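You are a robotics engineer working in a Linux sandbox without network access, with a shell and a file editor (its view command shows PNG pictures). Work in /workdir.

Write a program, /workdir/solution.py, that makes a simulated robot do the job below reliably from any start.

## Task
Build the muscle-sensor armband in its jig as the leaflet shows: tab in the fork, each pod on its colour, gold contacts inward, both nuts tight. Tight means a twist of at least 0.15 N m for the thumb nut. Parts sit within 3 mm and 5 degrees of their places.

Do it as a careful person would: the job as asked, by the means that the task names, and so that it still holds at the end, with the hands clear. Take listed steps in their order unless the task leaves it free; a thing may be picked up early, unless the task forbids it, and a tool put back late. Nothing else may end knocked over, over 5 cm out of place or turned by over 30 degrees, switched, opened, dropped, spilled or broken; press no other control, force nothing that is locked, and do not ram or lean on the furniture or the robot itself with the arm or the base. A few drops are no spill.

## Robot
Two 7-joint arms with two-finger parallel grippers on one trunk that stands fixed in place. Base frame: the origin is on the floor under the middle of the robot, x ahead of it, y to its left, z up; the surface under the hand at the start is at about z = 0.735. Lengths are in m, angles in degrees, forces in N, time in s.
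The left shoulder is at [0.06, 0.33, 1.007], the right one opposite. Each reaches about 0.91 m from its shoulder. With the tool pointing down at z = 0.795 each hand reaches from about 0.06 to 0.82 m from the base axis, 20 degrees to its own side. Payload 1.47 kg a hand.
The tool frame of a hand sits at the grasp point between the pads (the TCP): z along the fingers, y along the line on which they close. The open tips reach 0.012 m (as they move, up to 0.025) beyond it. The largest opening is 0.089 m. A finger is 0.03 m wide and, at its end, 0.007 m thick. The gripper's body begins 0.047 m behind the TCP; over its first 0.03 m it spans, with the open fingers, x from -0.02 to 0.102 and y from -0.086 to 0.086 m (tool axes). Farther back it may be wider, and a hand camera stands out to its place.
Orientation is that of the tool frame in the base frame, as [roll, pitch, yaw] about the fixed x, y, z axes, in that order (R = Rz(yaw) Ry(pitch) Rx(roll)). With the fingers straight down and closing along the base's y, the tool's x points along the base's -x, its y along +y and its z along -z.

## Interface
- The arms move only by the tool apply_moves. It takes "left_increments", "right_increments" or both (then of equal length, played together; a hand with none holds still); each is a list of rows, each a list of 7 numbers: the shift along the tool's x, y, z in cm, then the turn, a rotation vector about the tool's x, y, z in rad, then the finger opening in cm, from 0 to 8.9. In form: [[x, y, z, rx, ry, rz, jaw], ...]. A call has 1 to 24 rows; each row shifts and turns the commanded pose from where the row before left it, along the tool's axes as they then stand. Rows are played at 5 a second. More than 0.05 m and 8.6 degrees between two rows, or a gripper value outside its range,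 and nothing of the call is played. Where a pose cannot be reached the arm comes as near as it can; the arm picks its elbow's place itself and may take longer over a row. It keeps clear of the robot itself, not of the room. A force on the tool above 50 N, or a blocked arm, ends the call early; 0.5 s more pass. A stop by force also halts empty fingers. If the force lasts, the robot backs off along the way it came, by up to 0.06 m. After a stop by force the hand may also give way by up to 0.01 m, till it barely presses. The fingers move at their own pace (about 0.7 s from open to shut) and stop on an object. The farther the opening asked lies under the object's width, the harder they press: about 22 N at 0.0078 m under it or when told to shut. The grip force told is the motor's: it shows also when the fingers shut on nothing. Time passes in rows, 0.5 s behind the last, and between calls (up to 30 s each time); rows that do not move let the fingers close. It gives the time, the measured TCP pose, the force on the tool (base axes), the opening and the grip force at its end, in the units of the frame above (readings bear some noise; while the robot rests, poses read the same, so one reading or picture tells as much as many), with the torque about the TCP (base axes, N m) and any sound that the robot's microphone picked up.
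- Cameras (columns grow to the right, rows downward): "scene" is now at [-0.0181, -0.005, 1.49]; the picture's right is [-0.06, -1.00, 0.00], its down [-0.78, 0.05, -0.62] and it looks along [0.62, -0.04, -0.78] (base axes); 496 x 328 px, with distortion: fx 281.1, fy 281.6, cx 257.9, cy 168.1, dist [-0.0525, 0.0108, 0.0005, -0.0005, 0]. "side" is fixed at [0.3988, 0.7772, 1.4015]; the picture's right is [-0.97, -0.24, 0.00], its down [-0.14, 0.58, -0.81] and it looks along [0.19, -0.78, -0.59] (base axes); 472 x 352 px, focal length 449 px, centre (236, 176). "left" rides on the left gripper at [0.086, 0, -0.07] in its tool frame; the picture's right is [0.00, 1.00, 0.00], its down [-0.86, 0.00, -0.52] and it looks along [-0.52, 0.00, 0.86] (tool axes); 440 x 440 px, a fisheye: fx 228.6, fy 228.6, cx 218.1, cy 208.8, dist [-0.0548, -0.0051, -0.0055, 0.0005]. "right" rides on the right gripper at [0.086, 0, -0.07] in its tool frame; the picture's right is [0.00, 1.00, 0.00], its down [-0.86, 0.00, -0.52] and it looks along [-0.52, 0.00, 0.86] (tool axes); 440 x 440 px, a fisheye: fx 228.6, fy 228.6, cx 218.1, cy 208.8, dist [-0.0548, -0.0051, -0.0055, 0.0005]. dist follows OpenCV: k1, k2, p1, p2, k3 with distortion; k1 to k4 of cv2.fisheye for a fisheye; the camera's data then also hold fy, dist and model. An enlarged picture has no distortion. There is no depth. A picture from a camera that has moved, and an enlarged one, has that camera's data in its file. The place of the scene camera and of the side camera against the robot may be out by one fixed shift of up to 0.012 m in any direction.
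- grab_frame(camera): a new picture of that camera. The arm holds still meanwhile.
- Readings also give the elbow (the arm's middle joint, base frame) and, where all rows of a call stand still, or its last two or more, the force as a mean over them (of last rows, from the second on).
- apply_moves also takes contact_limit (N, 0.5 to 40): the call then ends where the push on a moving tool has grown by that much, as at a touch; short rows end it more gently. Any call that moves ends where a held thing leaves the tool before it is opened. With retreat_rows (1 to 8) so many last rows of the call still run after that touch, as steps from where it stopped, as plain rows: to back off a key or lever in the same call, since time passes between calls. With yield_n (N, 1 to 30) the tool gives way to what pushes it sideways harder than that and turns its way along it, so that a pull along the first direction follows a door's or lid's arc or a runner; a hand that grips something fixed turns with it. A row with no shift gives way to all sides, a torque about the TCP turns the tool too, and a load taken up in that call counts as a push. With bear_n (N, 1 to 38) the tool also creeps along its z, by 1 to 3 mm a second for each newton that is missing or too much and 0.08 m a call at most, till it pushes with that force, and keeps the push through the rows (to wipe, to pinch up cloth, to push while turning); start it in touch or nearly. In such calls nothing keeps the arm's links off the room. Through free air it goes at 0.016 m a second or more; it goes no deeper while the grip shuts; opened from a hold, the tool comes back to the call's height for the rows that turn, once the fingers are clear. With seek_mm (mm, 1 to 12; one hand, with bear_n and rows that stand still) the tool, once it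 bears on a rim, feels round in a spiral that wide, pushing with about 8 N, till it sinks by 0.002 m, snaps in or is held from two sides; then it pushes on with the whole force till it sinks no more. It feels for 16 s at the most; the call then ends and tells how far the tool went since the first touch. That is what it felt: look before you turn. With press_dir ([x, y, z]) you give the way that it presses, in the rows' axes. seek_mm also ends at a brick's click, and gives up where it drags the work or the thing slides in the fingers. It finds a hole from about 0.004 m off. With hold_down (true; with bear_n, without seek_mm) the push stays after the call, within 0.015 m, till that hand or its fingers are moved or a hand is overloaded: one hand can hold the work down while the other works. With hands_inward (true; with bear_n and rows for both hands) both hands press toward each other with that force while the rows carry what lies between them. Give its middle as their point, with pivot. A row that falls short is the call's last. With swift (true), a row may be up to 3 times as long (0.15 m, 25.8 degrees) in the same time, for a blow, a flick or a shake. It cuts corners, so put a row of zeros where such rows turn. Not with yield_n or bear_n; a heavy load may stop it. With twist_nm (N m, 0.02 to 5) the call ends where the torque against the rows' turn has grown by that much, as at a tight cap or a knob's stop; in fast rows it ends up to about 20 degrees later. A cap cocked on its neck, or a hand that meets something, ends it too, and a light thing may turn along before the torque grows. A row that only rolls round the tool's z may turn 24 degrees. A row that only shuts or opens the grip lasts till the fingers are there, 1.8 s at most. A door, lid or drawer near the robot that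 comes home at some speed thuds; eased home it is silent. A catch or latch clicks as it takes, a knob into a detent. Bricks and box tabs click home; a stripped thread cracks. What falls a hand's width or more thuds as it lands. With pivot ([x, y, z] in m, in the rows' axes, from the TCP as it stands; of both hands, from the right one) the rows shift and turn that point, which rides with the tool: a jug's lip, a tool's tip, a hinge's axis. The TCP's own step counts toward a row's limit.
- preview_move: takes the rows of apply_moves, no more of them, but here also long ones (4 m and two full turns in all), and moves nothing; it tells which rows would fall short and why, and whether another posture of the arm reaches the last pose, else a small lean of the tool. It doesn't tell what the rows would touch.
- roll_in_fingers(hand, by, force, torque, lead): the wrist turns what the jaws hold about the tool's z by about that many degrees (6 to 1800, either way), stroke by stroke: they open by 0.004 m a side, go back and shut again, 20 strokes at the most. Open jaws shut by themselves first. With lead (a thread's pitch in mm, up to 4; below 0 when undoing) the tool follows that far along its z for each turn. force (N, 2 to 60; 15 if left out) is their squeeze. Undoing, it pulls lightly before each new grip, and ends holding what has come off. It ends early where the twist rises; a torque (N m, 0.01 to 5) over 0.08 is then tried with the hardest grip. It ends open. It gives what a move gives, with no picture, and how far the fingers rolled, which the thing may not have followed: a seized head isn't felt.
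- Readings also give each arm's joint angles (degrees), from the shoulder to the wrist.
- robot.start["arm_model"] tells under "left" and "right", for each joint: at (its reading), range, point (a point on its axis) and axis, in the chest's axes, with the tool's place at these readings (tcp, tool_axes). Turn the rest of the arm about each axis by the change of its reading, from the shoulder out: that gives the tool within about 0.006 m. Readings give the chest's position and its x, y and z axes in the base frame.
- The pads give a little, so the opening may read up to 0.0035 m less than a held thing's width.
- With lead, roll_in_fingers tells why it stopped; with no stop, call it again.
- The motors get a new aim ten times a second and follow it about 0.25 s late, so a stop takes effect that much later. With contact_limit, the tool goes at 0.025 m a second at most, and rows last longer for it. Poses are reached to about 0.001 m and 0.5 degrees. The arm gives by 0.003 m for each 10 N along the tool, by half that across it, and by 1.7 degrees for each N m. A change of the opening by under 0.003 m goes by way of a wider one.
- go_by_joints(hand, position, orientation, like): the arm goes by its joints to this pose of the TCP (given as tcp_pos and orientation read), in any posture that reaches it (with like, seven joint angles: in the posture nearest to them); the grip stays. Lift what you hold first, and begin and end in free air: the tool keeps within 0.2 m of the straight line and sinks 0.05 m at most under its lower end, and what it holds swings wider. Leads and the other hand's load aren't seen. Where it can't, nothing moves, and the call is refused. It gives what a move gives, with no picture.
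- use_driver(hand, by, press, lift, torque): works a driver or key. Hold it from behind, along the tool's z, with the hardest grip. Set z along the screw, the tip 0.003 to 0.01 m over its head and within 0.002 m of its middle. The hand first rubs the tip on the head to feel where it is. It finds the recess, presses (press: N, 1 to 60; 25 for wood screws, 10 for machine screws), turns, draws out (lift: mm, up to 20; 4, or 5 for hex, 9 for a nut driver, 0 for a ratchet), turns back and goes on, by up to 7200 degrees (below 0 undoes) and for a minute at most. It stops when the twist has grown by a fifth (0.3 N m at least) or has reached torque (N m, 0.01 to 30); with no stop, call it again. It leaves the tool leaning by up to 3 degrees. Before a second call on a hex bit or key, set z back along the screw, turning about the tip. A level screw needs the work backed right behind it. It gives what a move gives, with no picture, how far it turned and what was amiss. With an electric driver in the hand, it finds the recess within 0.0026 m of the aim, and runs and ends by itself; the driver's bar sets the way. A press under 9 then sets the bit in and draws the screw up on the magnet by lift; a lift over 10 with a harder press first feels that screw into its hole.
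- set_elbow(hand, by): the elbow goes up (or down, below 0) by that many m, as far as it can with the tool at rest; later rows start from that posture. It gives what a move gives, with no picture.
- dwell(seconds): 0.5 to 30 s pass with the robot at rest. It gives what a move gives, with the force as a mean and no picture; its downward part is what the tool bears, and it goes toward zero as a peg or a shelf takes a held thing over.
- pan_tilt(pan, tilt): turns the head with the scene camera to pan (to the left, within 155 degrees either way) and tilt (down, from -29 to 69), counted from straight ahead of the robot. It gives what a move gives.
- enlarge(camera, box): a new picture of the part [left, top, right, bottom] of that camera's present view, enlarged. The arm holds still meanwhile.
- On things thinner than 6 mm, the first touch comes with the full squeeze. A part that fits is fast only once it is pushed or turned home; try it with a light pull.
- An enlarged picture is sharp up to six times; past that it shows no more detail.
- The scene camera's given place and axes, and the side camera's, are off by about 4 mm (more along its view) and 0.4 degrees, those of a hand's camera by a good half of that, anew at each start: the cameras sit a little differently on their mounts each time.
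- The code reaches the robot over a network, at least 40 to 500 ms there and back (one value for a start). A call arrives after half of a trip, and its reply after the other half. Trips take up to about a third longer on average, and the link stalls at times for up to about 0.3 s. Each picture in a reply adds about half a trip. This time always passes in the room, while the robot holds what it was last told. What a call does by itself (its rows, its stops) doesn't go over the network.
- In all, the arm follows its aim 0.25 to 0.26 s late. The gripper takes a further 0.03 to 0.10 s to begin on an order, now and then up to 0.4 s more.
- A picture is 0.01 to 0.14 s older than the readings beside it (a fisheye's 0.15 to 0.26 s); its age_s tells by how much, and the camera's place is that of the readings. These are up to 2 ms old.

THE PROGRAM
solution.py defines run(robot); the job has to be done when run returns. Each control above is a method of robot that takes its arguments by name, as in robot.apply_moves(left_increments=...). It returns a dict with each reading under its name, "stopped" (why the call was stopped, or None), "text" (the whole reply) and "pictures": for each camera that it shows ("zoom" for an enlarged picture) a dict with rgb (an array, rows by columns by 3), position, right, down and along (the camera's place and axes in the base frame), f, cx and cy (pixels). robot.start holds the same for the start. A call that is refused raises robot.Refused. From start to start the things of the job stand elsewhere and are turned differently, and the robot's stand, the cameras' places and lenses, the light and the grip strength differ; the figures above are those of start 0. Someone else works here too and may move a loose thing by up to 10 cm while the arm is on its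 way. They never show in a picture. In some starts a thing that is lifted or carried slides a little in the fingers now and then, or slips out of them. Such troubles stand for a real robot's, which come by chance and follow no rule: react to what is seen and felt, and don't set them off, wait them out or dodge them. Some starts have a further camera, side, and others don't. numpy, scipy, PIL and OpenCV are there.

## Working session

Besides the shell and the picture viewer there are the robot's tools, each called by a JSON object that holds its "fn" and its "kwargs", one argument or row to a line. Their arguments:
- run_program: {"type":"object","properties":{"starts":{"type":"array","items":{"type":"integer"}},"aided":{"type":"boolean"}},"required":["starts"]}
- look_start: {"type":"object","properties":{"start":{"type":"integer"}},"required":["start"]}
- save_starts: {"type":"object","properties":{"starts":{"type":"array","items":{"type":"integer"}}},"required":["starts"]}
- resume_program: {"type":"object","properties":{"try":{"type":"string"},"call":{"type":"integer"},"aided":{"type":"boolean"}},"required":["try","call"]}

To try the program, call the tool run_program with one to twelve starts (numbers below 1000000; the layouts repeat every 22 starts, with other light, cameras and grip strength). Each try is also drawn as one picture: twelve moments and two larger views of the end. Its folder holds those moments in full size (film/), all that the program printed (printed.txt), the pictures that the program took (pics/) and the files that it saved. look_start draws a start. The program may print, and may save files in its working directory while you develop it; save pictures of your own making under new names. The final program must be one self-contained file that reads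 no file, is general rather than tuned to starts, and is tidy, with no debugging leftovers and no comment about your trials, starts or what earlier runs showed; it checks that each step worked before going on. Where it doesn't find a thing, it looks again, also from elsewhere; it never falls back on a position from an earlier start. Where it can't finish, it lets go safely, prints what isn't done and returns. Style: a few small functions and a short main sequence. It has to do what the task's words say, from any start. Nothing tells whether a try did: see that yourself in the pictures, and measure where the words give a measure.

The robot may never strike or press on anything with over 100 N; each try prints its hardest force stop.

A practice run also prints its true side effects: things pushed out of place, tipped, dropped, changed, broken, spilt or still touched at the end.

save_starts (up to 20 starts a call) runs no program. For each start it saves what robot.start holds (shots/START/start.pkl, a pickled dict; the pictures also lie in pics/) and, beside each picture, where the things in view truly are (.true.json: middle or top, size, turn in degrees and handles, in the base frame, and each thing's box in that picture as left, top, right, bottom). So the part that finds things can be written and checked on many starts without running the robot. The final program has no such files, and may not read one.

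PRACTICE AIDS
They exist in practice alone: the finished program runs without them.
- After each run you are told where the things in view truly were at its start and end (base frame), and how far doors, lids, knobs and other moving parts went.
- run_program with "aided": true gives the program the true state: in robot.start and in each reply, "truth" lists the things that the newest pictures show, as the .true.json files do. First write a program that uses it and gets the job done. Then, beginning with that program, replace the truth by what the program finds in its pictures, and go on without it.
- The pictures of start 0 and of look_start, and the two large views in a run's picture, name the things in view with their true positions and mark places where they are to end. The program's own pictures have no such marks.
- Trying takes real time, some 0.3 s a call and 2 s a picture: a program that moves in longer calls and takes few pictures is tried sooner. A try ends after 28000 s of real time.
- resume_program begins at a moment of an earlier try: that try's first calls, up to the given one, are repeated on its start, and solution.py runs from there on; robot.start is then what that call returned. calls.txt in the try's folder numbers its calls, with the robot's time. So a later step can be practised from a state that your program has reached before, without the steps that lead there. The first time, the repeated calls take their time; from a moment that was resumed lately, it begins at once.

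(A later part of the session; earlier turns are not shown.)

```bash
cd /workdir && cat src/c_robot.py
```

```text
# ---------------------------------------------------------------- the robot

class Trouble(Exception):
    """A step did not work out."""


class Link:
    """Calls the robot's controls and keeps its newest readings."""

    def __init__(self, robot):
        self.robot, self.now = robot, dict(robot.start)

    def __call__(self, control, **arguments):
        try:
            reply = getattr(self.robot, control)(**arguments)
        except self.robot.Refused as refusal:
            raise Trouble(f'{control} was refused: {refusal}')
        self.now.update(reply)
        return reply


class Camera:
    def __init__(self, link, name):
        self.link, self.name, self.mount, self.cast = link, name, np.eye(4), TABLE_TINT
        self.lens = link.robot.start['pictures'][name]

    def look(self, told, points, hands=(), tiles=(1, 1)):
        """An enlarged view of the points, from the pose that the camera is told to have."""
        lens, tiles = self.lens, np.array(tiles)
        K = np.array([[lens['f'], 0, lens['cx']], [0, lens['fy'], lens['cy']], [0, 0, 1]])
        model, size = cv2.fisheye if lens['model'] == 'fisheye' else cv2, np.array(lens['rgb'].shape[1::-1])
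        ahead = np.maximum(carry(inv(told @ self.mount), points), [-9, -9, 0.02])
        ahead = np.clip(ahead / ahead[:, 2:], -1, 1)
        uv = model.projectPoints(ahead[:, None], np.zeros(3), np.zeros(3), K, lens['dist'])[0][:, 0]
        low, high = np.clip([uv.min(0), uv.max(0)], 0.05 * size, 0.95 * size)
        pitch = (high - low) / (tiles + 0.15)
        half = size * np.clip((1.15 * pitch / size).max(), 1 / 6, 0.9) / 2
        middles = [np.clip(low + (np.add(k, 0.575)) * pitch, half, size - 1 - half) for k in np.ndindex(*tiles)]
        boxes = [np.r_[m - half, m + half].round().astype(int).tolist() for m in middles]
        pictures = [self.link('enlarge', camera=self.name, box=box)['pictures']['zoom'] for box in boxes]
        return stitch(self, pictures, hands)


def hand_boxes(gap):
    """The gripper as boxes in the tool frame, each with its x, y and z range: fingers first, camera last."""
    g, boxes = gap * 500, []
    for a, b, *z in ((0, 7, 13, 25), (0, 14, -15, 13), (-4, 18, -25, -15), (-4, 33, -35, -25), (-4, 55, -47, -35)):
        boxes += [(-15.5, 15.5, g + a, g + b, *z), (-15.5, 15.5, -g - b, -g - a, *z)]
    boxes += [(-22, 32, -65, 65, -78, -47), (-60, 60, -65, 65, -300, -78), (32, 102, -25, 25, -110, -52)]
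    return np.reshape(boxes, (-1, 3, 2)) / 1000


def clearance(boxes, T, cloud):
    """How far boxes at the pose T stay from a cloud of points, up to 2 cm; below 0 they overlap."""
    points = carry(inv(T), cloud)
    points = points[((points > boxes[..., 0].min(0) - 0.02) & (points < boxes[..., 1].max(0) + 0.02)).all(1)]
    return (np.abs(points[:, None] - boxes.mean(2)) - np.diff(boxes)[..., 0] / 2).max(2).min(initial=0.02)


def lowest(boxes, T):
    return T[2, 3] + (boxes * T[2, :3, None]).min(2).sum(1).min()


def distance(A, B):
    """How far apart two poses are, in mm and in degrees."""
    return 1000 * np.linalg.norm(A[:3, 3] - B[:3, 3]), np.degrees(np.linalg.norm(rotvec(A[:3, :3] @ B[:3, :3].T)))


class Arm:
    def __init__(self, link, name):
        self.link, self.name, self.side = link, name, 1 if name == 'left' else -1
        model, chest = link.now['arm_model'][name], pose(link.now['chest position'], np.array(link.now['chest axes']).T)
        self.at, self.limits = np.radians(model['at']), np.radians(model['range'])
        self.points, self.axes = carry(chest, np.array(model['point'])), unit(np.array(model['axis']) @ chest[:3, :3].T)
        self.tool, self.shoulder = chest @ pose(model['tcp'], np.array(model['tool_axes']).T), self.points[0]
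        self.camera, self.aim, self.jaw, self.load = Camera(link, name), self.pose, 0.089, None
        self.eye = inv(self.pose) @ picture_pose(self.camera.lens)
        self.home = pose([0.27, 0.06 + 0.39 * self.side, 1.02], about(X, 180))

    def read(self, reading):
        return self.link.now[f'{self.name}_{reading}']

    @property
    def pose(self):
        return pose(self.read('tcp_pos'), Rotation.from_euler('xyz', self.read('orientation'), degrees=True).as_matrix())

    def look(self, points):
        """An enlarged view of the points, taken once the arm has settled."""
        self.link('dwell', seconds=1)
        return self.camera.look(self.pose @ self.eye, points, self.solids())

    def solids(self):
        """The fingers and the gripper's body, which may hide things from a camera."""
        normals = np.r_[-np.eye(3), np.eye(3)]
        boxes = hand_boxes(self.read('finger_gap'))[:-2]
        return placed([np.c_[normals, np.r_[-box[:, 0], box[:, 1]]] for box in boxes], self.pose)

    def forward(self, q):
        """The tool's pose at these joint angles, and how each joint moves it."""
        T, points, axes = np.eye(4), [], []
        for axis, point, change in zip(self.axes, self.points, q - self.at):
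            points.append(carry(T, point))
            axes.append(T[:3, :3] @ axis)
            T = T @ turned(np.eye(4), turn(axis * change), point)
        T = T @ self.tool
        return T, np.c_[np.cross(axes, T[:3, 3] - np.array(points)), 0.3 * np.array(axes)].T

    def spare(self, T):
        """How much farther the arm could stretch at this pose of the tool."""
        wrist = carry(inv(T), self.shoulder) + 0.247 * Z
        return 0.646 - np.hypot(np.hypot(*wrist[:2]) - 0.076, wrist[2])

    def within_reach(self, T):
        while self.spare(T) < 0 and np.linalg.norm((T[:3, 3] - self.shoulder)[:2]) > 0.3:
            T = pose(unit(self.shoulder - T[:3, 3]) * [0.002, 0.002, 0]) @ T
        return T

    def posture(self, T):
        """Joint angles for a pose, with the elbow up and no joint near its end, or None."""
        out = T[:3, 3] - 0.2 * T[:3, 2] - self.shoulder
        q, free = np.r_[-self.side * np.arctan2(out[1], out[0]), np.radians([25, 0, 95, 0, 60, 0])], [0, 1, 3, 4, 5, 6]
        R = self.forward(q)[0][:3, :3].T @ T[:3, :3]
        q[6] = -self.side * np.arctan2(R[1, 0] - R[0, 1], R[0, 0] + R[1, 1])
        for _ in range(40):
            now, J = self.forward(q)
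            J, miss = J[:, free], np.r_[(T - now)[:3, 3], 0.3 * rotvec(T[:3, :3] @ now[:3, :3].T)]
            if np.linalg.norm(miss) < 5e-4:
                q = (q + np.pi) % (2 * np.pi) - np.pi
                return q if np.all(np.abs(q - self.limits.mean(1)) < np.diff(self.limits)[:, 0] / 2 - 0.1) else None
            step = J.T @ np.linalg.solve(J @ J.T + (1e-6 + 0.02 * miss @ miss) * np.eye(6), miss)
            q[free] += step * min(1, 0.5 / np.abs(step).max())
        return None

    def move(self, *path, step=0.045, **options):
        """Moves the tool straight from pose to pose. Tells whether it got there."""
        rows, way = [], unit((path[-1] - (self.aim, *path)[-2])[:3, 3])
        for T in path:
            change = inv(self.aim) @ T
            shift, spin, self.aim = change[:3, 3], rotvec(change[:3, :3]), T
            n = int(max(np.linalg.norm(shift) / step, np.linalg.norm(spin) / 0.14)) + 1
            rows += [np.r_[turn(-spin * k / n) @ shift * 100 / n, spin / n, self.jaw * 100].tolist() for k in range(n)]
        stopped = any(self.link('apply_moves', **{f'{self.name}_increments': rows[k:k + 24]}, **options)['stopped']
                      for k in range(0, len(rows), 24))
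        if stopped and 'contact_limit' in options:
            self.aim = pose(way * (way @ (self.pose - self.aim)[:3, 3])) @ self.aim
        astray = max(distance(self.pose, self.aim)) > 3.5
        if astray:
            self.aim = self.pose
        return not (stopped or astray)

    def correct(self):
        """Has the next move make up for most of what the tool is off its aim."""
        self.aim = pose(0.7 * (self.pose - self.aim)[:3, 3]) @ self.aim

    def set_jaw(self, opening):
        self.jaw = float(np.clip(opening, 0, 0.089))
        self.move(self.aim)

    def holds_something(self):
        return self.read('finger_gap') > self.jaw + 0.003 and self.read('grasp_force') > 5

    def jump(self, T):
        """Goes to a pose by the joints, which keeps the elbow upright, or else straight."""
        q, euler = self.posture(T), Rotation.from_matrix(T[:3, :3]).as_euler('xyz', degrees=True)
        if q is None:
            return self.move(T, step=0.02)
        try:
            stopped = self.link('go_by_joints', hand=self.name, position=T[:3, 3].tolist(),
                                orientation=euler.tolist(), like=np.degrees(q).tolist())['stopped']
        except Trouble:
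            return self.move(T, step=0.02)
        self.aim = self.pose if stopped else T
        return not stopped

    def route(self, A, B, splits=2):
        """The stops of a way by the joints, enough that it neither sags nor swings wide, and the poses passed."""
        q0, q1 = self.posture(A), self.posture(B)
        if q0 is None or q1 is None:
            return None
        count = int(max(distance(A, B)[0] / 25, np.abs(q1 - q0).max() / 0.12)) + 3
        passed = [self.forward(q)[0] for q in np.linspace(q0, q1, count)]
        line, track = np.linspace(A[:3, 3], B[:3, 3], count), np.array(passed)[:, :3, 3]
        if splits and (track[:, 2].min() < line[:, 2].min() - 0.015 or np.linalg.norm(track - line, axis=1).max() > 0.15):
            middle = self.within_reach(pose(line[count // 2], passed[count // 2][:3, :3]))
            first, second = self.route(A, middle, splits - 1), self.route(middle, B, splits - 1)
            if first and second:
                return first[0] + second[0], first[1] + second[1]
        return [B], passed

    def travel(self, T, cloud, load=()):
        """Goes through the air to a pose. It sets out and arrives as much higher and farther back as
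        keeps hand and load clear of the cloud."""
        start, boxes = self.aim, np.array([*hand_boxes(max(self.jaw, self.read('finger_gap'))), *load])
        room = min(0.012, clearance(boxes, start, cloud), clearance(boxes, T, cloud)) - 0.003
        low, best = min(lowest(boxes, start), lowest(boxes, T)) - 0.005, (-np.inf, start, [T])
        detours = [pose([-back, 0, up]) for back, up in ((0, 0), (0, 0.02), (0.03, 0.02), (0.07, 0.04), (0.13, 0.06))]
        for i, k in sorted(np.ndindex(5, 5), key=sum):
            A, B = self.within_reach(detours[i] @ start), self.within_reach(detours[k] @ T)
            stops, passed = self.route(A, B) or ([], [])
            margin = min((min(clearance(boxes, P, cloud) - room, lowest(boxes, P) - low) for P in passed), default=-np.inf)
            best = max(best, (margin, A, stops), key=lambda way: way[0])
            if margin > 0:
                break
        for go, P in ((self.move, best[1]), *((self.jump, P) for P in best[2]), (self.move, T)):
            if max(distance(self.aim, P)) > 0.3 and not go(P):
                raise Trouble(f'the {self.name} arm was stopped on its way')
```

```bash
cd /workdir && cat src/d_cell.py
```

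```text
# ---------------------------------------------------------------- the parts and where they are

UPRIGHT = [np.eye(3)]
POD_RESTS = UPRIGHT + [about(X, 90) @ about(Z, a) for a in (0, 90, 180, 270)]
NUT_RESTS = [about(Y, a) for a in (0, 90, 180)]
Grip = namedtuple('Grip', 'pose width cost')
Goal = namedtuple('Goal', 'pose cost lean seat')


def grips_round(point, widths, yaws, tilts, holds):
    """Grips from all sides. A hold is how far a point lies from the finger tips and aside (mm), and its cost."""
    for yaw, tilt, (depth, aside, cost) in itertools.product(yaws, tilts, holds):
        R = about(Z, yaw) @ DOWN @ about(Y, tilt)
        yield Grip(pose((point + R @ [aside, 0, depth - 25]) / 1000, R), widths[yaw % 180 > 0], cost)


def pod_grips():
    holds = (11, 0, 0), (11, 4, 1.3), (11, -4, 1.3), (4, 0, 1.2), (0, 7, 4), (0, -7, 4), (-3, 0, 12)
    return grips_round([0, -0.8, 36], (0.0168, 0.026), range(0, 360, 90), range(-105, 106, 15), holds)


def nut_grips():
    holds = (5.5, 0, 0), (2, 0, 6), (2.5, 8, 3), (2.5, -8, 3), (-1, 7, 12), (-1, -7, 12)
    return grips_round([0, 0, 9.5], (0.0218, 0.0218), range(0, 360, 30), range(-180, 180, 15), holds)


def band_grips():
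    """Across a ring's band at one of its slots."""
    for yaw, flip, tilt in itertools.product(SLOTS.values(), (90, 270), range(-30, 31, 15)):
        R = about(Z, yaw + flip) @ DOWN @ about(Y, tilt)
        T = pose(about(Z, yaw) @ X * PITCH_CIRCLE / 1000 - R @ [-0.008 * np.sign(R[2, 0].round(3)), 0, 0.025], R)
        yield Grip(raised(T, 0.0025 - lowest(hand_boxes(0.0185), T)), 0.0185, abs(tilt) / 5)


class Thing:
    """A shape with its pose as far as known, and the grade of the picture that gave it."""

    def __init__(self, name, shape, grips=(), seats=(), entry=0, lean=1, yaws=(0,), rests=UPRIGHT, screwed=False):
        self.name, self.shape, self.grips, self.seats, self.screwed = name, shape, list(grips), seats, screwed
        self.entry, self.lean, self.yaws, self.rests, self.small = entry, lean, yaws, rests, shape.radius < 0.04
        self.pose, self.grade, self.done, self.pushes = None, 0, False, 0
        self.last_at, self.not_at, self.last_overview = [], [], None

    @property
    def middle(self):
        return carry(self.pose, self.shape.middle)

    @property
    def cloud(self):
        return carry(self.pose, self.shape.cloud)

    def surroundings(self, margin):
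        return (self.cloud[::9, None] + margin * np.r_[np.eye(3), -np.eye(3)]).reshape(-1, 3)

    def sits_at(self, T, above=0):
        """Whether the thing is in this pose, or no more than so much above it."""
        off, axes = self.middle - carry(T, self.shape.middle), [2] if self.screwed else [0, 2]
        return np.linalg.norm(off - np.clip(off[2], 0, above) * Z) < 0.0025 and \
            all(angle(self.pose[:3, k], T[:3, k]) < 0.15 / self.shape.radius for k in axes)

    def lose(self):
        if self.grade > SURE:
            self.last_at = [self.middle]
        self.pose, self.grade, self.done = None, 0, False


def armband():
    """The parts in the leaflet's order. Their seats are given from the pod ring's place."""
    def seat(a, z, yaw):
        return pose(about(Z, a) @ X * PITCH_CIRCLE / 1000 + z * Z, about(Z, yaw))
    studs = [seat(a, 0.0565, yaw) for a in (0, 180) for yaw in range(0, 360, 30)]
    return [
        Thing('pod ring', pod_ring_shape(), band_grips(), [np.eye(4)], 0.014, yaws=range(0, 360, 6)),
        *(Thing(f'{colour} pod', pod_shape(colour), pod_grips(), [seat(a, 0.0007, a - 90)], 0.013, 9,
                range(0, 360, 15), POD_RESTS) for colour, a in SLOTS.items()),
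        Thing('top ring', top_ring_shape(), band_grips(), [pose(0.0465 * Z, about(Z, a)) for a in (0, 180)], 0.023,
              yaws=range(0, 180, 6)),
        *(Thing(f'{which} nut', nut_shape(), nut_grips(), studs, 0.013, 1, range(0, 360, 15), NUT_RESTS, True)
          for which in ('first', 'second'))]


class Cell:
    """The robot, and what it knows of the things on the table."""

    def __init__(self, robot):
        self.link = Link(robot)
        self.arms, self.head = [Arm(self.link, name) for name in ('left', 'right')], Camera(self.link, 'scene')
        self.jig, self.leaflet, self.parts = Thing('jig', jig_shape()), Thing('leaflet', leaflet_shape()), armband()
        self.ring, self.floor, self.head_pose, self.overview = self.parts[0], TABLE, None, None
        self.wall = self.clutter = np.zeros((0, 3))

    def known(self, but=None):
        return [t for t in (self.jig, self.leaflet, *self.parts) if t.pose is not None and t is not but]

    def cloud(self, but=None):
        return np.concatenate([self.wall, *(t.cloud for t in self.known(but))])

    def blockers(self, but=None):
        return [s for t in self.known(but) for s in placed(t.shape.solids, t.pose)]

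    def park(self, arm):
        if max(distance(arm.pose, arm.home)) > 15:
            arm.travel(arm.home, self.cloud())

    def go(self, arm, T):
        """Takes an empty hand to a pose, the other one out of its way."""
        self.park(self.arms[arm is self.arms[0]])
        arm.travel(T, self.cloud())

    def look_over_table(self):
        for arm in self.arms:
            self.park(arm)
        corners = np.array([[0.33, 0.6, TABLE], [0.33, -0.5, TABLE], [1, 0.1, TABLE + 0.05]])
        self.overview = self.head.look(self.head_pose, corners, [s for arm in self.arms for s in arm.solids()], (3, 2))
        return self.overview

    def poses_to_look_from(self, arm, point, range_):
        """Poses of a hand, all round a point, from which its camera looks at that point."""
        cloud, out = np.r_[self.cloud(), self.clutter], unit(np.cross(point - arm.shoulder, Z))
        for lean, yaw in itertools.product((0, 15, 30, 45), range(0, 360, 30)):
            R = about(out, lean) @ about(Z, yaw) @ DOWN
            T = pose(point - R @ carry(arm.eye, range_ * Z), R)
            if arm.spare(T) > 0.01 and lowest(hand_boxes(0.089), T) > self.floor + 0.095 \
                    and clearance(hand_boxes(0.089), T, cloud) > 0.019 and arm.posture(T) is not None:
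                yield T

    def tour(self, arm, point, count):
        """Takes a hand to so many poses, as unlike as can be, from which it looks at a point."""
        poses, used = list(self.poses_to_look_from(arm, point, 0.26)), []
        for _ in range(min(count, len(poses))):
            used.append(max(poses, key=lambda T: min((distance(T, U)[1] for U in used), default=0)
                            - angle(T[:3, 2], -Z) / 3))
            self.go(arm, used[-1])
            yield

    def nearest_arm(self, point):
        return min(self.arms, key=lambda arm: np.linalg.norm(arm.shoulder - point))

    def two_views(self, arm, points):
        """Views of the points from a little to the left and to the right of where a hand is, and so
        far back that the fingers do not hide them."""
        here, views = arm.aim, []
        back = np.clip(0.024 - (carry(inv(here), points) @ [1, 0, 0.75]).min(), 0, 0.03)
        for side in (-0.04, 0.04):
            T = here @ pose([-back, side, 0])
            T = arm.within_reach(raised(T, max(0, (here - T)[2, 3])))
            ways = (T, arm.within_reach(here @ pose(side * Y)))
            arm.move(next((T for T in ways if clearance(hand_boxes(arm.jaw), T, self.cloud()) > 0.005), here), step=0.02)
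            views.append(arm.look(points))
        return views

    def seats(self, part):
        """The poses in which a part belongs in the armband."""
        base = self.ring.pose if self.ring.done else raised(self.jig.pose, PLATE)
        taken = [p for p in self.parts if p.done and p is not part and p.screwed]
        return [base @ seat for seat in part.seats if not any(p.sits_at(base @ seat) for p in taken)]

    def rest_poses(self, part, place):
        """How a part may rest at a place: on the table, on the jig's plate or on what is built there."""
        x, y, _ = carry(inv(self.jig.pose), place)
        heights = [PLATE * (max(abs(x), abs(y + 0.01)) < 0.087)]
        if self.ring.done and np.hypot(x, y) < 0.06 + part.shape.radius and part.shape.colour in ('teal', 'white'):
            heights.append(0.062)
        return [T for h in heights for T in resting(part.shape, place, self.floor + h, part.rests, part.yaws)]

    def may_be_at(self, part, place):
        taken = [t.middle for t in self.known(part) if t.grade > SURE and t.small and part.small]
        return np.linalg.norm((place - self.nearest_arm(place).shoulder)[:2]) < 0.92 and \
            all(np.linalg.norm(place - p) > 0.014 for p in taken + part.not_at)

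    def is_background(self, part, match):
        """Whether a match is hidden by a fixture, or was to be seen already while the part was elsewhere."""
        middle = carry(match.pose, part.shape.middle)
        fixtures = [s for t in (self.jig, self.leaflet) for s in placed(t.shape.solids, t.pose)]
        if hidden(middle[None], self.overview.pose[:3, 3], fixtures)[0]:
            return True
        view, place = part.last_overview or (None, middle)
        return np.linalg.norm(middle - place) > 0.025 and \
            best_match([view], part.shape, [match.pose], ON_FLOOR).grade > 0.8 * match.grade

    def search(self, view, part):
        """Looks all over a view for a part and keeps the best place for it."""
        eye, blockers = view.pose[:3, 3], self.blockers(part)
        places = (p for p in likely_places(view, part.shape)
                  if self.may_be_at(part, p) and not hidden(p[None] + PLATE * Z, eye, [*blockers, *view.hands])[0])
        for place in itertools.chain(part.last_at, places):
            guesses = self.rest_poses(part, place)
            if view.holds(view.project(carry(guesses[0], part.shape.middle))):
                match = locate([view], part.shape, guesses, 0.03, ON_FLOOR, blockers, 3)
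                if match.grade > max(part.grade, POOR) and self.may_be_at(part, carry(match.pose, part.shape.middle)) \
                        and not self.is_background(part, match):
                    part.pose, part.grade = match.pose, match.grade
            if part.grade > SURE:
                break

    def survey(self):
        """Sees whether the loose parts are still where they were, and seeks those that are not."""
        view = self.look_over_table()
        loose = sorted((p for p in self.parts if not p.done), key=lambda p: (p.small, p.shape.colour == 'white'))
        for part in (p for p in loose if p.pose is not None):
            match = locate([view], part.shape, [part.pose], 0.003, ON_FLOOR, self.blockers(part), also=[part.pose])
            if match.grade > FAIR and part.grade > SURE:
                part.last_overview = view, part.middle
            elif match.grade < 0.35 and view.outline(part.shape, part.pose, self.blockers(part))[2] > 0.5:
                part.lose()
        for part in (p for p in loose if p.pose is None):
            self.search(view, part)
            if part.grade > SURE:
                part.last_overview = view, part.middle

    def inspect(self, arm, part):
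        """Finds the exact pose of a part that a hand is above. Tells whether it is there."""
        for _ in range(2):
            place, views = part.middle, self.two_views(arm, part.surroundings(0.014))
            seats = [T for T in self.seats(part) if np.linalg.norm(carry(T, part.shape.middle) - place) < 0.03]
            match = recognise(views, part.shape, [part.pose, *seats[:2]], [part.pose, *self.rest_poses(part, place)],
                              self.blockers(part))
            if match.grade < 0.4 or np.linalg.norm(carry(match.pose, part.shape.middle) - place) < 0.012:
                break
            part.pose = match.pose
        if match.grade < (0.55 if part.small else 0.42):
            part.not_at.append(place)
            part.lose()
            return False
        part.pose, part.grade, part.last_at, part.not_at = match.pose, 1, [], []
        if part.screwed and angle(match.pose[:3, 2], Z) > 10:
            part.pose = match.pose @ pose(R=about(Z, np.degrees(np.arctan2(match.pose[2, 1], match.pose[2, 0]))))
        return True

    def confirm(self, part):
        """Takes a closer look at where a part seems to be."""
        if part.pose is None:
            return False
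        arm = self.nearest_arm(part.middle)
        for _ in self.tour(arm, part.middle, 1):
            return self.inspect(arm, part)
        part.not_at.append(part.middle)
        part.lose()
        return False

    def seek(self, part):
        """Looks with the hands' cameras for a part that the head's camera does not show well."""
        if self.confirm(part):
            return
        around = [self.jig.middle + [x, y, 0] for x in (0.08, -0.2) for y in (0.25, -0.25)]
        for point in (*part.last_at, self.jig.middle, *around):
            arm, point = self.nearest_arm(point), np.r_[point[:2], self.floor + 0.02]
            for _ in self.tour(arm, point, 2):
                self.search(arm.look(point + disc(0.14, 0)), part)
                if self.confirm(part):
                    return
        part.not_at = []
        raise Trouble(f'the {part.name} is not to be found')

    def find_jig(self):
        """The jig's pose as the head's camera shows it, and that pose brought to the table's height."""
        view, shape = self.look_over_table(), self.jig.shape
        for place in itertools.islice(likely_places(view, shape), 4):
            guesses = [pose([*place[:2], TABLE + h], about(Z, a)) for h in (-0.016, 0, 0.016) for a in range(-110, -69, 2)]
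            seen, _, grade = locate([view], shape, guesses, 0.06, slack(20, [0.4, 0.4, 5]), tries=2)
            if grade > 0.45:
                eye, ray = view.pose[:3, 3], (seen - view.pose)[:3, 3]
                yaw = np.degrees(np.arctan2(seen[1, 0], seen[0, 0]))
                return seen, pose(eye + ray * (TABLE - eye[2]) / ray[2], about(Z, yaw))
        raise Trouble('the jig is not to be seen')

    def find_obstacles(self):
        """Finds the leaflet, the wall at the table's right edge, and other bulky things on the table."""
        behind = self.jig.pose @ pose(0.16 * Y)
        view = self.head.look(self.head_pose, carry(behind, 1.3 * self.leaflet.shape.cloud - 0.05 * Y))
        guesses = [behind @ pose(R=about(Z, a)) for a in range(-10, 11, 2)]
        found = locate([view], self.leaflet.shape, guesses, 0.08, slack([20, 20, 0.1], [0.2, 0.2, 5]), tries=2).pose
        self.leaflet.pose, view = found @ pose(-0.004 * Y), self.overview
        grid, table = table_map(view, 'table')
        edge = grid[np.argmax((table[:, 25:125] > 0.5).mean(1) > 0.3), 0, 1]
        self.wall = np.mgrid[0.2:1:0.02, edge:edge + 0.01, TABLE:TABLE + 0.4:0.02].reshape(3, -1).T
        covered = hidden(grid.reshape(-1, 3), view.pose[:3, 3], [*self.blockers(), *view.hands]).reshape(table.shape)
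        other = np.uint8((table < 0.5) & view.holds(view.project(grid)) & ~covered)
        bulky = grid[::3, ::3][cv2.morphologyEx(other, cv2.MORPH_OPEN, np.ones((12, 12)))[::3, ::3] > 0]
        self.clutter = np.concatenate([bulky + height * Z for height in (0.02, 0.05, 0.08, 0.11, 0.14)])

    def calibrate(self, arm, count, play):
        """Fits the jig's pose and the mount of a hand's camera to views from several sides."""
        jig, views, blockers = self.jig, [], self.blockers(self.jig)
        for _ in self.tour(arm, jig.middle, count):
            views += self.two_views(arm, carry(jig.pose, rect(210, 210, 8, y=-10) / 1000))
        if not views:
            raise Trouble(f'the {arm.name} camera cannot get to the jig')
        jig.pose = align(views, jig.shape, jig.pose, play, blockers)
        if np.mean([judge(view, jig.shape, jig.pose, blockers)[1] for view in views]) < POOR:
            raise Trouble(f'the {arm.name} camera does not show the jig as it should')

    def set_up(self):
        """Finds the jig and the obstacles, and brings the three cameras into line on the jig."""
        for arm in self.arms:
            arm.jump(arm.home)
        self.link('pan_tilt', pan=6, tilt=49)
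        self.head_pose = picture_pose(self.link('grab_frame', camera='scene')['pictures']['scene'])
        seen, self.jig.pose = self.find_jig()
        self.head.mount = inv(self.head_pose) @ self.jig.pose @ inv(seen) @ self.head_pose
        self.find_obstacles()
        near, leaflet = self.nearest_arm(self.jig.middle), inv(self.jig.pose) @ self.leaflet.pose
        self.calibrate(near, 3, slack([20, 20, 0.2], [0.005, 0.005, 2]))
        self.leaflet.pose, self.floor = self.jig.pose @ leaflet, self.jig.pose[2, 3]
        self.head.mount = inv(self.head_pose) @ self.jig.pose @ inv(seen) @ self.head_pose
        self.calibrate(self.arms[near is self.arms[0]], 2, slack(0, 0))
```

```bash
cd /workdir && cat src/e_task.py; cat dev/hook.py
```

```text
# ---------------------------------------------------------------- planning

def effort(cell, arm, T, gap, cloud, floor, lean, pivot, bound):
    """What a pose of the hand costs, and that pose leaned outward as far as the arm's reach needs."""
    axis, boxes = unit(np.cross(T[:3, 3] - arm.shoulder, Z)), hand_boxes(gap)
    for degrees in range(lean + 1):
        P = turned(T, about(axis, degrees), pivot)
        if min(arm.spare(P), arm.spare(raised(P, 0.06))) > 0:
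            tilt, (mm, turning) = angle(P[:3, 2], -Z), distance(arm.aim, P)
            cost = tilt / 8 + degrees + mm / 300 + turning / 150
            room = clearance(boxes, P, cloud) if cost < bound and tilt < 65 and lowest(boxes, P) > floor + 0.001 else 0
            if room > 0.0003:
                cost += 0.006 / (room + 0.0005) + 100 * (0.02 - clearance(boxes, P, cell.clutter))
                q = arm.posture(P) if cost < bound else None
                if q is not None and arm.posture(hover(cell, arm, P @ pose(-0.07 * Z), boxes)) is not None:
                    return cost + max(0, abs(q[6]) - 2.4) * 10, P
            break
    return np.inf, None


def best_goal(cell, arm, part, grip, goals, bound=np.inf):
    """The cheapest goal for a part held in this grip: its cost, the goal and the hand's pose there."""
    best, cloud = (bound, None, None), cell.cloud(part)
    askew = part.screwed and (angle(grip.pose[:3, 2], -Z) > 4 or np.linalg.norm(grip.pose[:2, 3]) > 0.003)
    for goal in goals:
        if goal.cost < best[0] and not (askew and goal.seat):
            cost, T = effort(cell, arm, goal.pose @ grip.pose, grip.width + 0.005, cloud, cell.floor, goal.lean,
                             goal.pose[:3, 3], best[0] - goal.cost)
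            if goal.cost + cost < best[0]:
                best = goal.cost + cost, goal, T
    return best


def plan(cell, part, goals):
    """The arm, the grip and the hand's pose that take the part to one of the goals most easily."""
    cloud, floor, best = cell.cloud(), part.cloud[:, 2].min(), (np.inf, None)
    cheapest = min(goal.cost for goal in goals)
    grips = sorted(part.grips, key=lambda grip: grip.cost + angle((part.pose @ grip.pose)[:3, 2], -Z) / 8)
    for grip, arm in itertools.product(grips, cell.arms):
        cost, T = effort(cell, arm, part.pose @ grip.pose, grip.width + 0.011, cloud, floor, 4, part.middle,
                         best[0] - grip.cost - cheapest)
        if T is not None:
            rest, goal, _ = best_goal(cell, arm, part, grip, goals, best[0] - cost - grip.cost)
            if goal is not None:
                best = grip.cost + cost + rest, (arm, grip, T)
    return best[1]


def seat_goals(cell, part):
    return [Goal(T, 0, part.lean, True) for T in cell.seats(part)]


def spare_place(cell, part):
    """A free patch of the table, away from its edge and within reach of both hands."""
    grid, table = table_map(cell.overview, 'table')
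    free = np.uint8(cv2.blur(table, (3, 3)) > 0.5)
    u, v = np.round((cell.cloud(part)[:, :2] - grid[0, 0, :2]) / 0.004).astype(int).T
    free[v.clip(0, len(free) - 1), u.clip(0, free.shape[1] - 1)] = free[:, 0] = 0
    room = cv2.distanceTransform(free, cv2.DIST_L2, 5) * 0.004 - part.shape.radius
    room = np.minimum(room, np.linalg.norm(grid - cell.jig.middle, axis=2) - 0.1 - part.shape.radius)
    off = np.linalg.norm((grid[..., :2] - [0.5, cell.jig.middle[1] / 2]) * [1.5, 0.5], axis=2)
    return grid.reshape(-1, 3)[(6 * np.minimum(room, 0.04) - off).argmax()]


def spare_goals(cell, part):
    """Poses on the spare place: upright if that can be, else with the top toward the robot. A nut is
    so low that tilted fingers may have to let it go just above the table."""
    poses = resting(part.shape, spare_place(cell, part), cell.floor, part.rests, range(0, 360, 45))
    return [Goal(raised(T, drop), 50 + 0.6 * angle(T[:3, 2], Z) + angle(T[:3, 2], -X) / 5 + 1500 * drop, 0, False)
            for drop in ((0, 0.0065, 0.011) if part.screwed else (0,)) for T in poses]


def gap_between(a, b):
    return cKDTree(a[:, :2]).query(b[::3, :2])[0].min()


def next_job(cell, part):
    """What to move next and where to: what stands by the jig or on the part, then the part itself,
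    then what keeps the hands from these."""
    base = carry(cell.jig.pose, np.r_[disc(20, 0), disc(65, 0, sides=40), rect(16, 17, 0, y=-72.5)] / 1000)
    others = [p for p in cell.parts if p is not part and not p.done and p.pose is not None]
    first = [p for p in others if gap_between(base, p.cloud) < 0.025 and not (p.screwed and part.screwed)
             or gap_between(part.cloud, p.cloud) < 0.003 and p.small and p.middle[2] > part.pose[2, 3] + 0.004]
    wanted = [*sorted(first, key=lambda p: p.middle[0]), part]
    for mover in wanted + [p for p in others if any(gap_between(w.cloud, p.cloud) < 0.05 for w in wanted)]:
        goals = seat_goals(cell, part) * (mover is part) + spare_goals(cell, mover)
        if plan(cell, mover, goals):
            return mover, goals
    cell.confirm(part)
    raise Trouble(f'no grip on the {part.name} is free')


# ---------------------------------------------------------------- handling

def hover(cell, arm, T, boxes):
    """The pose above this one in which the boxes pass over everything on the table."""
    return arm.within_reach(raised(T, max(0, cell.floor + 0.087 - lowest(boxes, T))))


def approach(cell, part, goals):
    """Takes a hand to above the part, ready to grip it."""
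    way = plan(cell, part, goals)
    if way is None:
        raise Trouble(f'no grip on the {part.name} is free')
    arm, grip, T = way
    cell.go(arm, hover(cell, arm, T @ pose(-0.07 * Z), hand_boxes(grip.width)))
    arm.jaw = grip.width + 0.011
    return way


def pick(cell, part, goals):
    """Grips the part. Returns the arm and its grip."""
    arm, grip, T = approach(cell, part, goals)
    arm.move(arm.within_reach(T @ pose(-0.05 * Z)), step=0.01)
    arm.correct()
    if not arm.move(T, step=0.004, contact_limit=5):
        raise Trouble(f'the hand met something on its way to the {part.name}')
    arm.set_jaw(grip.width - 0.009)
    check_hold(arm, part, grip)
    return arm, grip


def load_box(part, hand):
    points = carry(inv(hand), part.shape.cloud)
    return np.array([np.c_[points.min(0), points.max(0)]])


def check_hold(arm, part, grip):
    if not (arm.holds_something() and -0.004 < arm.read('finger_gap') - grip.width < 0.003):
        raise Trouble(f'the {part.name} is not in the fingers')


def measure(cell, arm, part, grip):
    """The grip as the hand's camera shows it, for the part may have slid in the fingers."""
    tool, shape, blockers = arm.pose, part.shape, cell.blockers(part)
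    part.pose, play = tool @ inv(grip.pose), slack([4, 0.3, 4], [0.5, 3, 0.5], tool[:3, :3])
    views = [arm.look(part.surroundings(0.008))]
    guesses = [pose(slid * tool[:3, 2]) @ turned(part.pose, about(tool[:3, 1], a), carry(tool, 0.018 * Z))
               for a in range(-30, 31, 5) for slid in (0, 0.006)]
    match = locate(views, shape, guesses, 0.008, play, blockers, also=[part.pose])
    check_hold(arm, part, grip)
    if match.grade < POOR:
        raise Trouble(f'the {part.name} has moved too far in the fingers')
    part.pose = way_round(views, shape, match, shape.flips[:1], play, blockers).pose
    return grip._replace(pose=inv(part.pose) @ tool)


def bring(cell, arm, part, grip, goals):
    """Carries the part to above the best goal that it can reach. Returns that goal, the hand's
    pose in it and the grip."""
    lifted = raised(arm.aim, 0.015)
    arm.move(lifted, hover(cell, arm, lifted, load_box(part, grip.pose)), step=0.015)
    for trip in range(5):
        arm.load = part, inv(grip.pose)
        check_hold(arm, part, grip)
        _, goal, T = best_goal(cell, arm, part, grip, goals)
        if goal is None:
            raise Trouble(f'the {part.name} cannot be set down as it is held')
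        above = hover(cell, arm, T, load_box(part, grip.pose))
        if trip and max(distance(arm.aim, above)) < 15:
            arm.move(above)
            return goal, T, grip
        arm.travel(above, cell.cloud(part), load_box(part, grip.pose))
        grip = measure(cell, arm, part, grip)
    raise Trouble(f'the {part.name} does not get to its place')


def lower(arm, T, entry):
    """Goes down from so high above a pose to that pose, or to a touch. Tells how far it sank."""
    start = raised(T, entry)
    if arm.move(raised(arm.aim, max(0, (start - arm.aim)[2, 3])), start, step=0.004, contact_limit=4):
        arm.correct()
        arm.move(start, raised(T, -0.002), step=0.001, contact_limit=4)
    return (start - arm.pose)[2, 3]


def push_home(arm, part, T):
    """Presses a part that has caught on its seat farther down; a nut is only put to its thread."""
    left = (arm.pose - T)[2, 3]
    if left > 0.0012:
        arm.move(raised(arm.aim, -left - 0.003), step=0.001, contact_limit=4 if part.screwed else 12)


def insert(arm, part, grip, T):
    """Feels for the seat, tap by tap where it is then most likely to be. Tells whether the part went in."""
    def catches(spot):
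        return 1 / (1 + (np.linalg.norm(spots - spot, axis=1) / 0.0015) ** 6)
    spots = np.mgrid[-4:4.1:0.25, -4:4.1:0.25, :1].reshape(3, -1).T / 1000
    chance = np.exp(-(np.linalg.norm(spots, axis=1) / 0.0018) ** 2)
    for _ in range(7):
        sunk = lower(arm, pose(max(spots, key=lambda spot: chance @ catches(spot))) @ T, part.entry)
        check_hold(arm, part, grip)
        if sunk < 0.001:
            break
        if sunk > 0.0057:
            push_home(arm, part, T)
            if part.screwed or (arm.pose - T)[2, 3] < part.entry - 0.0075:
                return True
        chance *= 1 - 0.9 * catches((arm.pose - T)[:3, 3] * [1, 1, 0])
    return False


def set_down(cell, arm, part, grip, goals):
    """Takes the held part to the best goal that it can reach, and returns that goal."""
    for _ in range(3):
        goal, T, grip = bring(cell, arm, part, grip, goals)
        if insert(arm, part, grip, T) if goal.seat else lower(arm, T, 0.008) > 0.002:
            arm.load = None
            return goal
    raise Trouble(f'the {part.name} does not go down into its place')


def tighten(arm):
    """Turns the nut between the fingers till it resists. Tells whether it did."""
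    for _ in range(8):
        reason = arm.link('roll_in_fingers', hand=arm.name, by=1800, force=15, torque=0.25, lead=0.8)['stopped']
        if reason:
            break
    arm.jaw, arm.aim = arm.read('finger_gap'), arm.pose
    return 'twist' in (reason or '')


def let_go(cell, arm):
    """Opens the fingers a little and takes the hand up."""
    if arm.read('grasp_force') > 5:
        arm.set_jaw(arm.read('finger_gap') + 0.005)
    back = arm.within_reach(arm.aim @ pose(-0.04 * Z))
    arm.move(back, hover(cell, arm, back @ pose(-0.03 * Z), hand_boxes(arm.jaw)), step=0.015)


def transfer(cell, part, goals):
    """Takes a part to the best of the goals, or works it home if it has caught on its seat already,
    and looks at how it then stands."""
    if not cell.inspect(approach(cell, part, goals)[0], part):
        raise Trouble(f'the {part.name} is no longer there')
    caught = [goal for goal in goals if goal.seat and part.sits_at(goal.pose, 0.007)]
    part.done = not part.screwed and any(part.sits_at(goal.pose) for goal in caught)
    if part.done:
        return
    if caught and (part.screwed or part.pushes < 2):
        arm, grip = pick(cell, part, caught)
        goal, part.pushes = caught[0], part.pushes + 1
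        push_home(arm, part, goal.pose @ grip.pose)
    else:
        arm, grip = pick(cell, part, goals)
        goal, part.pushes = set_down(cell, arm, part, grip, goals), 0
    fast = goal.seat and (not part.screwed or tighten(arm))
    let_go(cell, arm)
    part.pose = goal.pose
    part.done = cell.inspect(arm, part) and fast and part.sits_at(goal.pose)


def put_away(cell, arm):
    """After trouble: puts what a hand still holds down on a free patch of the table."""
    (part, held), arm.load = arm.load, None
    if arm.holds_something():
        boxes = np.array([*hand_boxes(arm.jaw), *load_box(part, inv(held))])
        T = pose(spare_place(cell, part) - arm.aim[:3, :3] @ held[:3, 3], arm.aim[:3, :3])
        with suppress(Trouble):
            arm.move(hover(cell, arm, arm.aim, boxes), step=0.015)
            arm.travel(hover(cell, arm, T, boxes), cell.cloud(part), boxes[-1:])
        arm.move(raised(arm.aim, cell.floor - lowest(boxes[:-1], arm.aim)), step=0.002, contact_limit=3)
    part.pose = arm.pose @ held
    part.lose()


def clear_hands(cell):
    """Empties both hands and takes them out of the way, as far as that can be done."""
    for arm in cell.arms:
        if arm.load:
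            with suppress(Trouble):
                put_away(cell, arm)
        if max(distance(arm.pose, arm.home)) > 15:
            with suppress(Trouble):
                let_go(cell, arm)
                cell.park(arm)


def assemble(cell, part):
    for _ in range(12):
        try:
            cell.survey()
            if part.grade < FAIR:
                cell.seek(part)
            transfer(cell, *next_job(cell, part))
        except Trouble as trouble:
            print(f'Trying again: {trouble}.')
            clear_hands(cell)
        if part.done:
            return
    raise Trouble(f'the {part.name} does not go into its place')


def run(robot):
    cell = Cell(robot)
    try:
        cell.set_up()
        for part in cell.parts:
            assemble(cell, part)
        print('The armband is built.')
    except Trouble as trouble:
        print(f'Gave up: {trouble}. Not done:', ', '.join(p.name for p in cell.parts if not p.done))
    clear_hands(cell)


# ================================================================ DEV HOOK (not in the final file)
import time as _time, pickle as _pickle, sys as _sys, traceback as _tb
np.set_printoptions(suppress=True, precision=1, linewidth=220)
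_log = open('log.txt', 'w'); _S = dict(n=0, link=None, t0=_time.time(), truth=[])
def LOG(*a):
    t = _S['link'].now['time_s'] if _S['link'] else 0
    print('%6.1f' % t, *a, file=_log, flush=True)
def fmt(T):
    if T is None: return 'None'
    return '(%.1f %.1f %.1f|yaw %.1f tilt %.1f)' % (*(T[:3, 3] * 1000), np.degrees(np.arctan2(T[1, 0], T[0, 0])), min(angle(T[:3, 2], Z), angle(T[:3, 2], -Z)))
def diff(A, B):
    return 'd%s r%s' % ((A - B)[:3, 3] * 1000, np.degrees(rotvec(A[:3, :3] @ B[:3, :3].T)))
def wrap(owner, name):
    def deco(new):
        old = getattr(owner, name) if owner else globals()[name]
        def f(*a, **k): return new(old, *a, **k)
        setattr(owner, name, f) if owner else globals().__setitem__(name, f)
    return deco
def overlay(view, items, tag): return save(picture(view, items, 1), tag)
def picture(view, items, scale):
    im = cv2.resize((255 * (np.clip(view.rgb, 0, 255) / 255.) ** 0.8).astype('u1'), None, fx=scale, fy=scale, interpolation=cv2.INTER_CUBIC)
    for it in items:
        (_, uv, _, _), _, _ = view.outline(*it)
        for u in np.round((uv + 0.5) * scale - 0.5).astype(int): im[u[1]:u[1] + 2, u[0]:u[0] + 2] = (255, 0, 255)
    return im
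def save(im, tag):
    _S['n'] += 1
    cv2.imwrite('o%03d_%s.jpg' % (_S['n'], tag.replace(' ', '')), im[..., ::-1], [1, 88])
    return 'o%03d' % _S['n']
@wrap(Link, '__call__')
def _(old, self, control, **k):
    _S['link'] = self; _S['calls'] = _S.get('calls', 0) + 1
    r = old(self, control, **k)
    if r.get('truth'): _S['truth'] = r['truth']
    if control in ('roll_in_fingers',) or r['stopped']:
        LOG('   call', _S['calls'], control, {a: b for a, b in k.items() if 'incr' not in a}, 'stopped:', r['stopped'], '|', ' / '.join(l for l in r['text'].split('\n') if not l.startswith(('left_', 'right_', 'chest', 'head', 'time'))))
    return r
@wrap(Arm, 'move')
def _(old, self, *path, **k):
    r = old(self, *path, **k)
    LOG('     move', _S['calls'], self.name, len(path), k, fmt(self.pose), diff(self.pose, path[-1]), 'F', self.read('force'), 'gap %.1f' % (self.read('finger_gap') * 1000), self.read('grasp_force'), 'ey %.2f q3 %.0f q7 %.0f' % (self.read('elbow')[1], self.read('joint angles')[2], self.read('joint angles')[6]), '' if r else 'STOP')
    return r
@wrap(Arm, 'jump')
def _(old, self, T):
    r = old(self, T); LOG('     jump', _S['calls'], self.name, fmt(T), diff(self.pose, T), 'elbow', self.read('elbow'), r); return r
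@wrap(None, 'locate')
def _(old, views, shape, guesses, radius, play, blockers=(), tries=4, also=()):
    r = old(views, shape, guesses, radius, play, blockers, tries, also)
    _S['last'] = views, shape, r, blockers, guesses
    _S.setdefault('all', []).append((r, guesses, list(also))); del _S['all'][:-8]
    return r
@wrap(None, 'way_round')
def _(old, views, shape, match, flips, play, blockers):
    r = old(views, shape, match, flips, play, blockers)
    if r is not match: _S['all'].append((r, None, None)); LOG('   flipped', shape.colour, '%.2f %.0f -> %.2f %.0f' % (match.grade, match.merit, r.grade, r.merit))
    _S['last'] = views, shape, r, blockers, None
    return r
def keep(tag, T=None):
    views, shape, (T1, merit, grade), blockers, guesses = _S['last']
    T = T1 if T is None else T
    ims = [picture(v, [(shape, T, blockers)], 1) for v in views]
    h = max(i.shape[0] for i in ims)
    name = save(np.hstack([np.pad(i, ((0, h - i.shape[0]), (0, 0), (0, 0))) for i in ims]), tag)
    if KEEP: _pickle.dump(dict(views=[dict(told=v.told, f=v.f, centre=v.centre, hands=v.hands, table=v.table, rgb=np.clip(v.rgb, 0, 255).astype('u1')) for v in views], mount=views[0].camera.mount, cast=views[0].camera.cast, T=T, blockers=blockers, guesses=_S['all'][0][1], also=_S['all'][0][2], tag=tag, colour=shape.colour), open(name + '.pkl', 'wb'))
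    return '%s %s %s' % (name, ' '.join('g%.2f m%.0f' % (r[2], r[1]) for r, *_ in _S['all']), fmt(T))
def true_near(part, T):
    kind = 'sensor pod' if 'pod' in part.name and 'ring' not in part.name else 'thumb nut' if 'nut' in part.name else part.name
    m = carry(T, part.shape.middle); c = [t for t in _S['truth'] if t.get('name') == kind and 'centre' in t]
    if not c: return ''
    t = min(c, key=lambda t: np.linalg.norm(np.array(t['centre']) - m))
    return 'truth-mid %s tilt %s yaw %s' % ((np.array(t['centre']) - m) * 1000, t.get('tilt'), t.get('yaw'))
@wrap(Cell, 'inspect')
def _(old, self, arm, part):
    before = part.pose; _S['all'] = []; t = _time.time()
    r = old(self, arm, part)
    LOG('  inspect', part.name, r, keep('inspect_' + part.name), diff(_S['last'][2][0], before), true_near(part, _S['last'][2][0]), 'real %.0f' % (_time.time() - t))
    return r
@wrap(None, 'measure')
def _(old, cell, arm, part, grip):
    _S['last'] = None; _S['all'] = []
    try:
        r = old(cell, arm, part, grip)
    finally:
        if _S['last']: LOG('  measure', part.name, keep('held_' + part.name), 'in tool', diff(inv(arm.pose) @ _S['last'][2][0], inv(grip.pose)), true_near(part, _S['last'][2][0]))
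    return r
def dump(cell):
    things = [cell.jig, cell.leaflet, *cell.parts]
    start = {k: v for k, v in cell.link.robot.start.items() if k != 'truth'} if 'start' not in _S else _S['start']
    start = dict(start, pictures={k: dict(p, rgb=np.zeros(p['rgb'].shape[:2], bool)) for k, p in start['pictures'].items()})
    _pickle.dump(dict(calls=_S['calls'], start=start, now={k: v for k, v in cell.link.now.items() if k != 'pictures'}, things=[(t.pose, t.grade, t.done, t.last_at, t.not_at, t.pushes) for t in things], casts=[c.cast for c in (cell.head, *(a.camera for a in cell.arms))],
        arms=[(a.aim, a.jaw, a.camera.mount) for a in cell.arms], rest=(cell.head.mount, cell.head_pose, cell.floor, cell.wall, cell.clutter)), open('state_%04d.pkl' % _S['calls'], 'wb'))
def restore(robot, path):
    d = _pickle.load(open(path, 'rb')); _S['calls'] = d['calls']; _S['start'] = d['start']
    class R: start = d['start']
    cell = Cell(R); cell.link.robot = robot; cell.link.now.update(d['now']); _S['link'] = cell.link
    for t, v in zip([cell.jig, cell.leaflet, *cell.parts], d['things']): t.pose, t.grade, t.done, t.last_at, t.not_at, t.pushes = (*v, 0)[:6]
    for c, v in zip((cell.head, *(a.camera for a in cell.arms)), d.get('casts', ())): c.cast = v
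    for a, v in zip(cell.arms, d['arms']): a.aim, a.jaw, a.camera.mount = v
    cell.head.mount, cell.head_pose, cell.floor, cell.wall, cell.clutter = d['rest']
    return cell
@wrap(Cell, 'survey')
def _(old, self):
    dump(self); LOG('state', _S['calls'])
    before = {p.name: p.pose for p in self.parts}; t = _time.time()
    old(self)
    LOG('survey', overlay(self.overview, [(t.shape, t.pose) for t in self.known()], 'survey'), 'real %.0f' % (_time.time() - t), 'total %.0f' % (_time.time() - _S['t0']))
    for p in self.parts:
        if p.pose is not before[p.name] or p.pose is None: LOG('  found', p.name, '%.2f' % p.grade, fmt(p.pose))
@wrap(Cell, 'calibrate')
def _(old, self, arm, *a):
    views = []; look = arm.look
    arm.look = lambda *b: views.append(look(*b)) or views[-1]
    try: old(self, arm, *a)
    finally:
        del arm.look
        m = arm.camera.mount
        LOG('calibrate', arm.name, fmt(self.jig.pose), 'mount', m[:3, 3] * 1000, np.degrees(rotvec(m[:3, :3])).round(2).tolist(), [(overlay(v, [(self.jig.shape, self.jig.pose)], 'cal'), '%.2f' % judge(v, self.jig.shape, self.jig.pose)[1]) for v in views], 'leaflet', fmt(self.leaflet.pose))
        if KEEP: _pickle.dump([dict(told=v.told, f=v.f, centre=v.centre, rgb=v.rgb.astype('u1'), mount=m, J=self.jig.pose) for v in views], open('cal_%s.pkl' % arm.name, 'wb'))
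@wrap(None, 'plan')
def _(old, cell, part, goals):
    t = _time.time(); r = old(cell, part, goals)
    LOG('  plan', part.name, r and (r[0].name, fmt(r[1].pose), r[1].width, fmt(r[2])), 'real %.1f' % (_time.time() - t))
    return r
@wrap(None, 'lower')
def _(old, *a):
    r = old(*a); LOG('  lower: sunk %.1f left %.1f' % (r * 1000, (a[2] - r) * 1000), diff(a[0].pose, a[1])); return r
@wrap(None, 'transfer')
def _(old, cell, part, goals):
    LOG('TRANSFER', part.name, 'seat' if goals[0].seat else 'aside', fmt(part.pose))
    try: old(cell, part, goals)
    except Trouble as e:
        LOG('TROUBLE', e); raise
    LOG('RESULT', part.name, 'done' if part.done else 'not seated', fmt(part.pose))
@wrap(None, 'run')
def _(old, robot):
    try: old(robot)
    except Exception: LOG(_tb.format_exc()); raise
    LOG('END real %.0f' % (_time.time() - _S['t0']))
@wrap(Cell, 'seek')
def _(old, self, part):
    LOG('SEEK', part.name, part.grade, fmt(part.pose), part.last_at)
    try: old(self, part)
    finally: LOG('  sought', '%.2f' % part.grade, fmt(part.pose))
@wrap(None, 'push_home')
def _(old, arm, part, T):
    old(arm, part, T); LOG('  pushed: left %.1f' % ((arm.pose - T)[2, 3] * 1000))
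@wrap(None, 'clear_hands')
def _(old, cell):
    import sys; e = sys.exc_info()[1]
    LOG('CLEAR', e); old(cell)
KEEP = True
```

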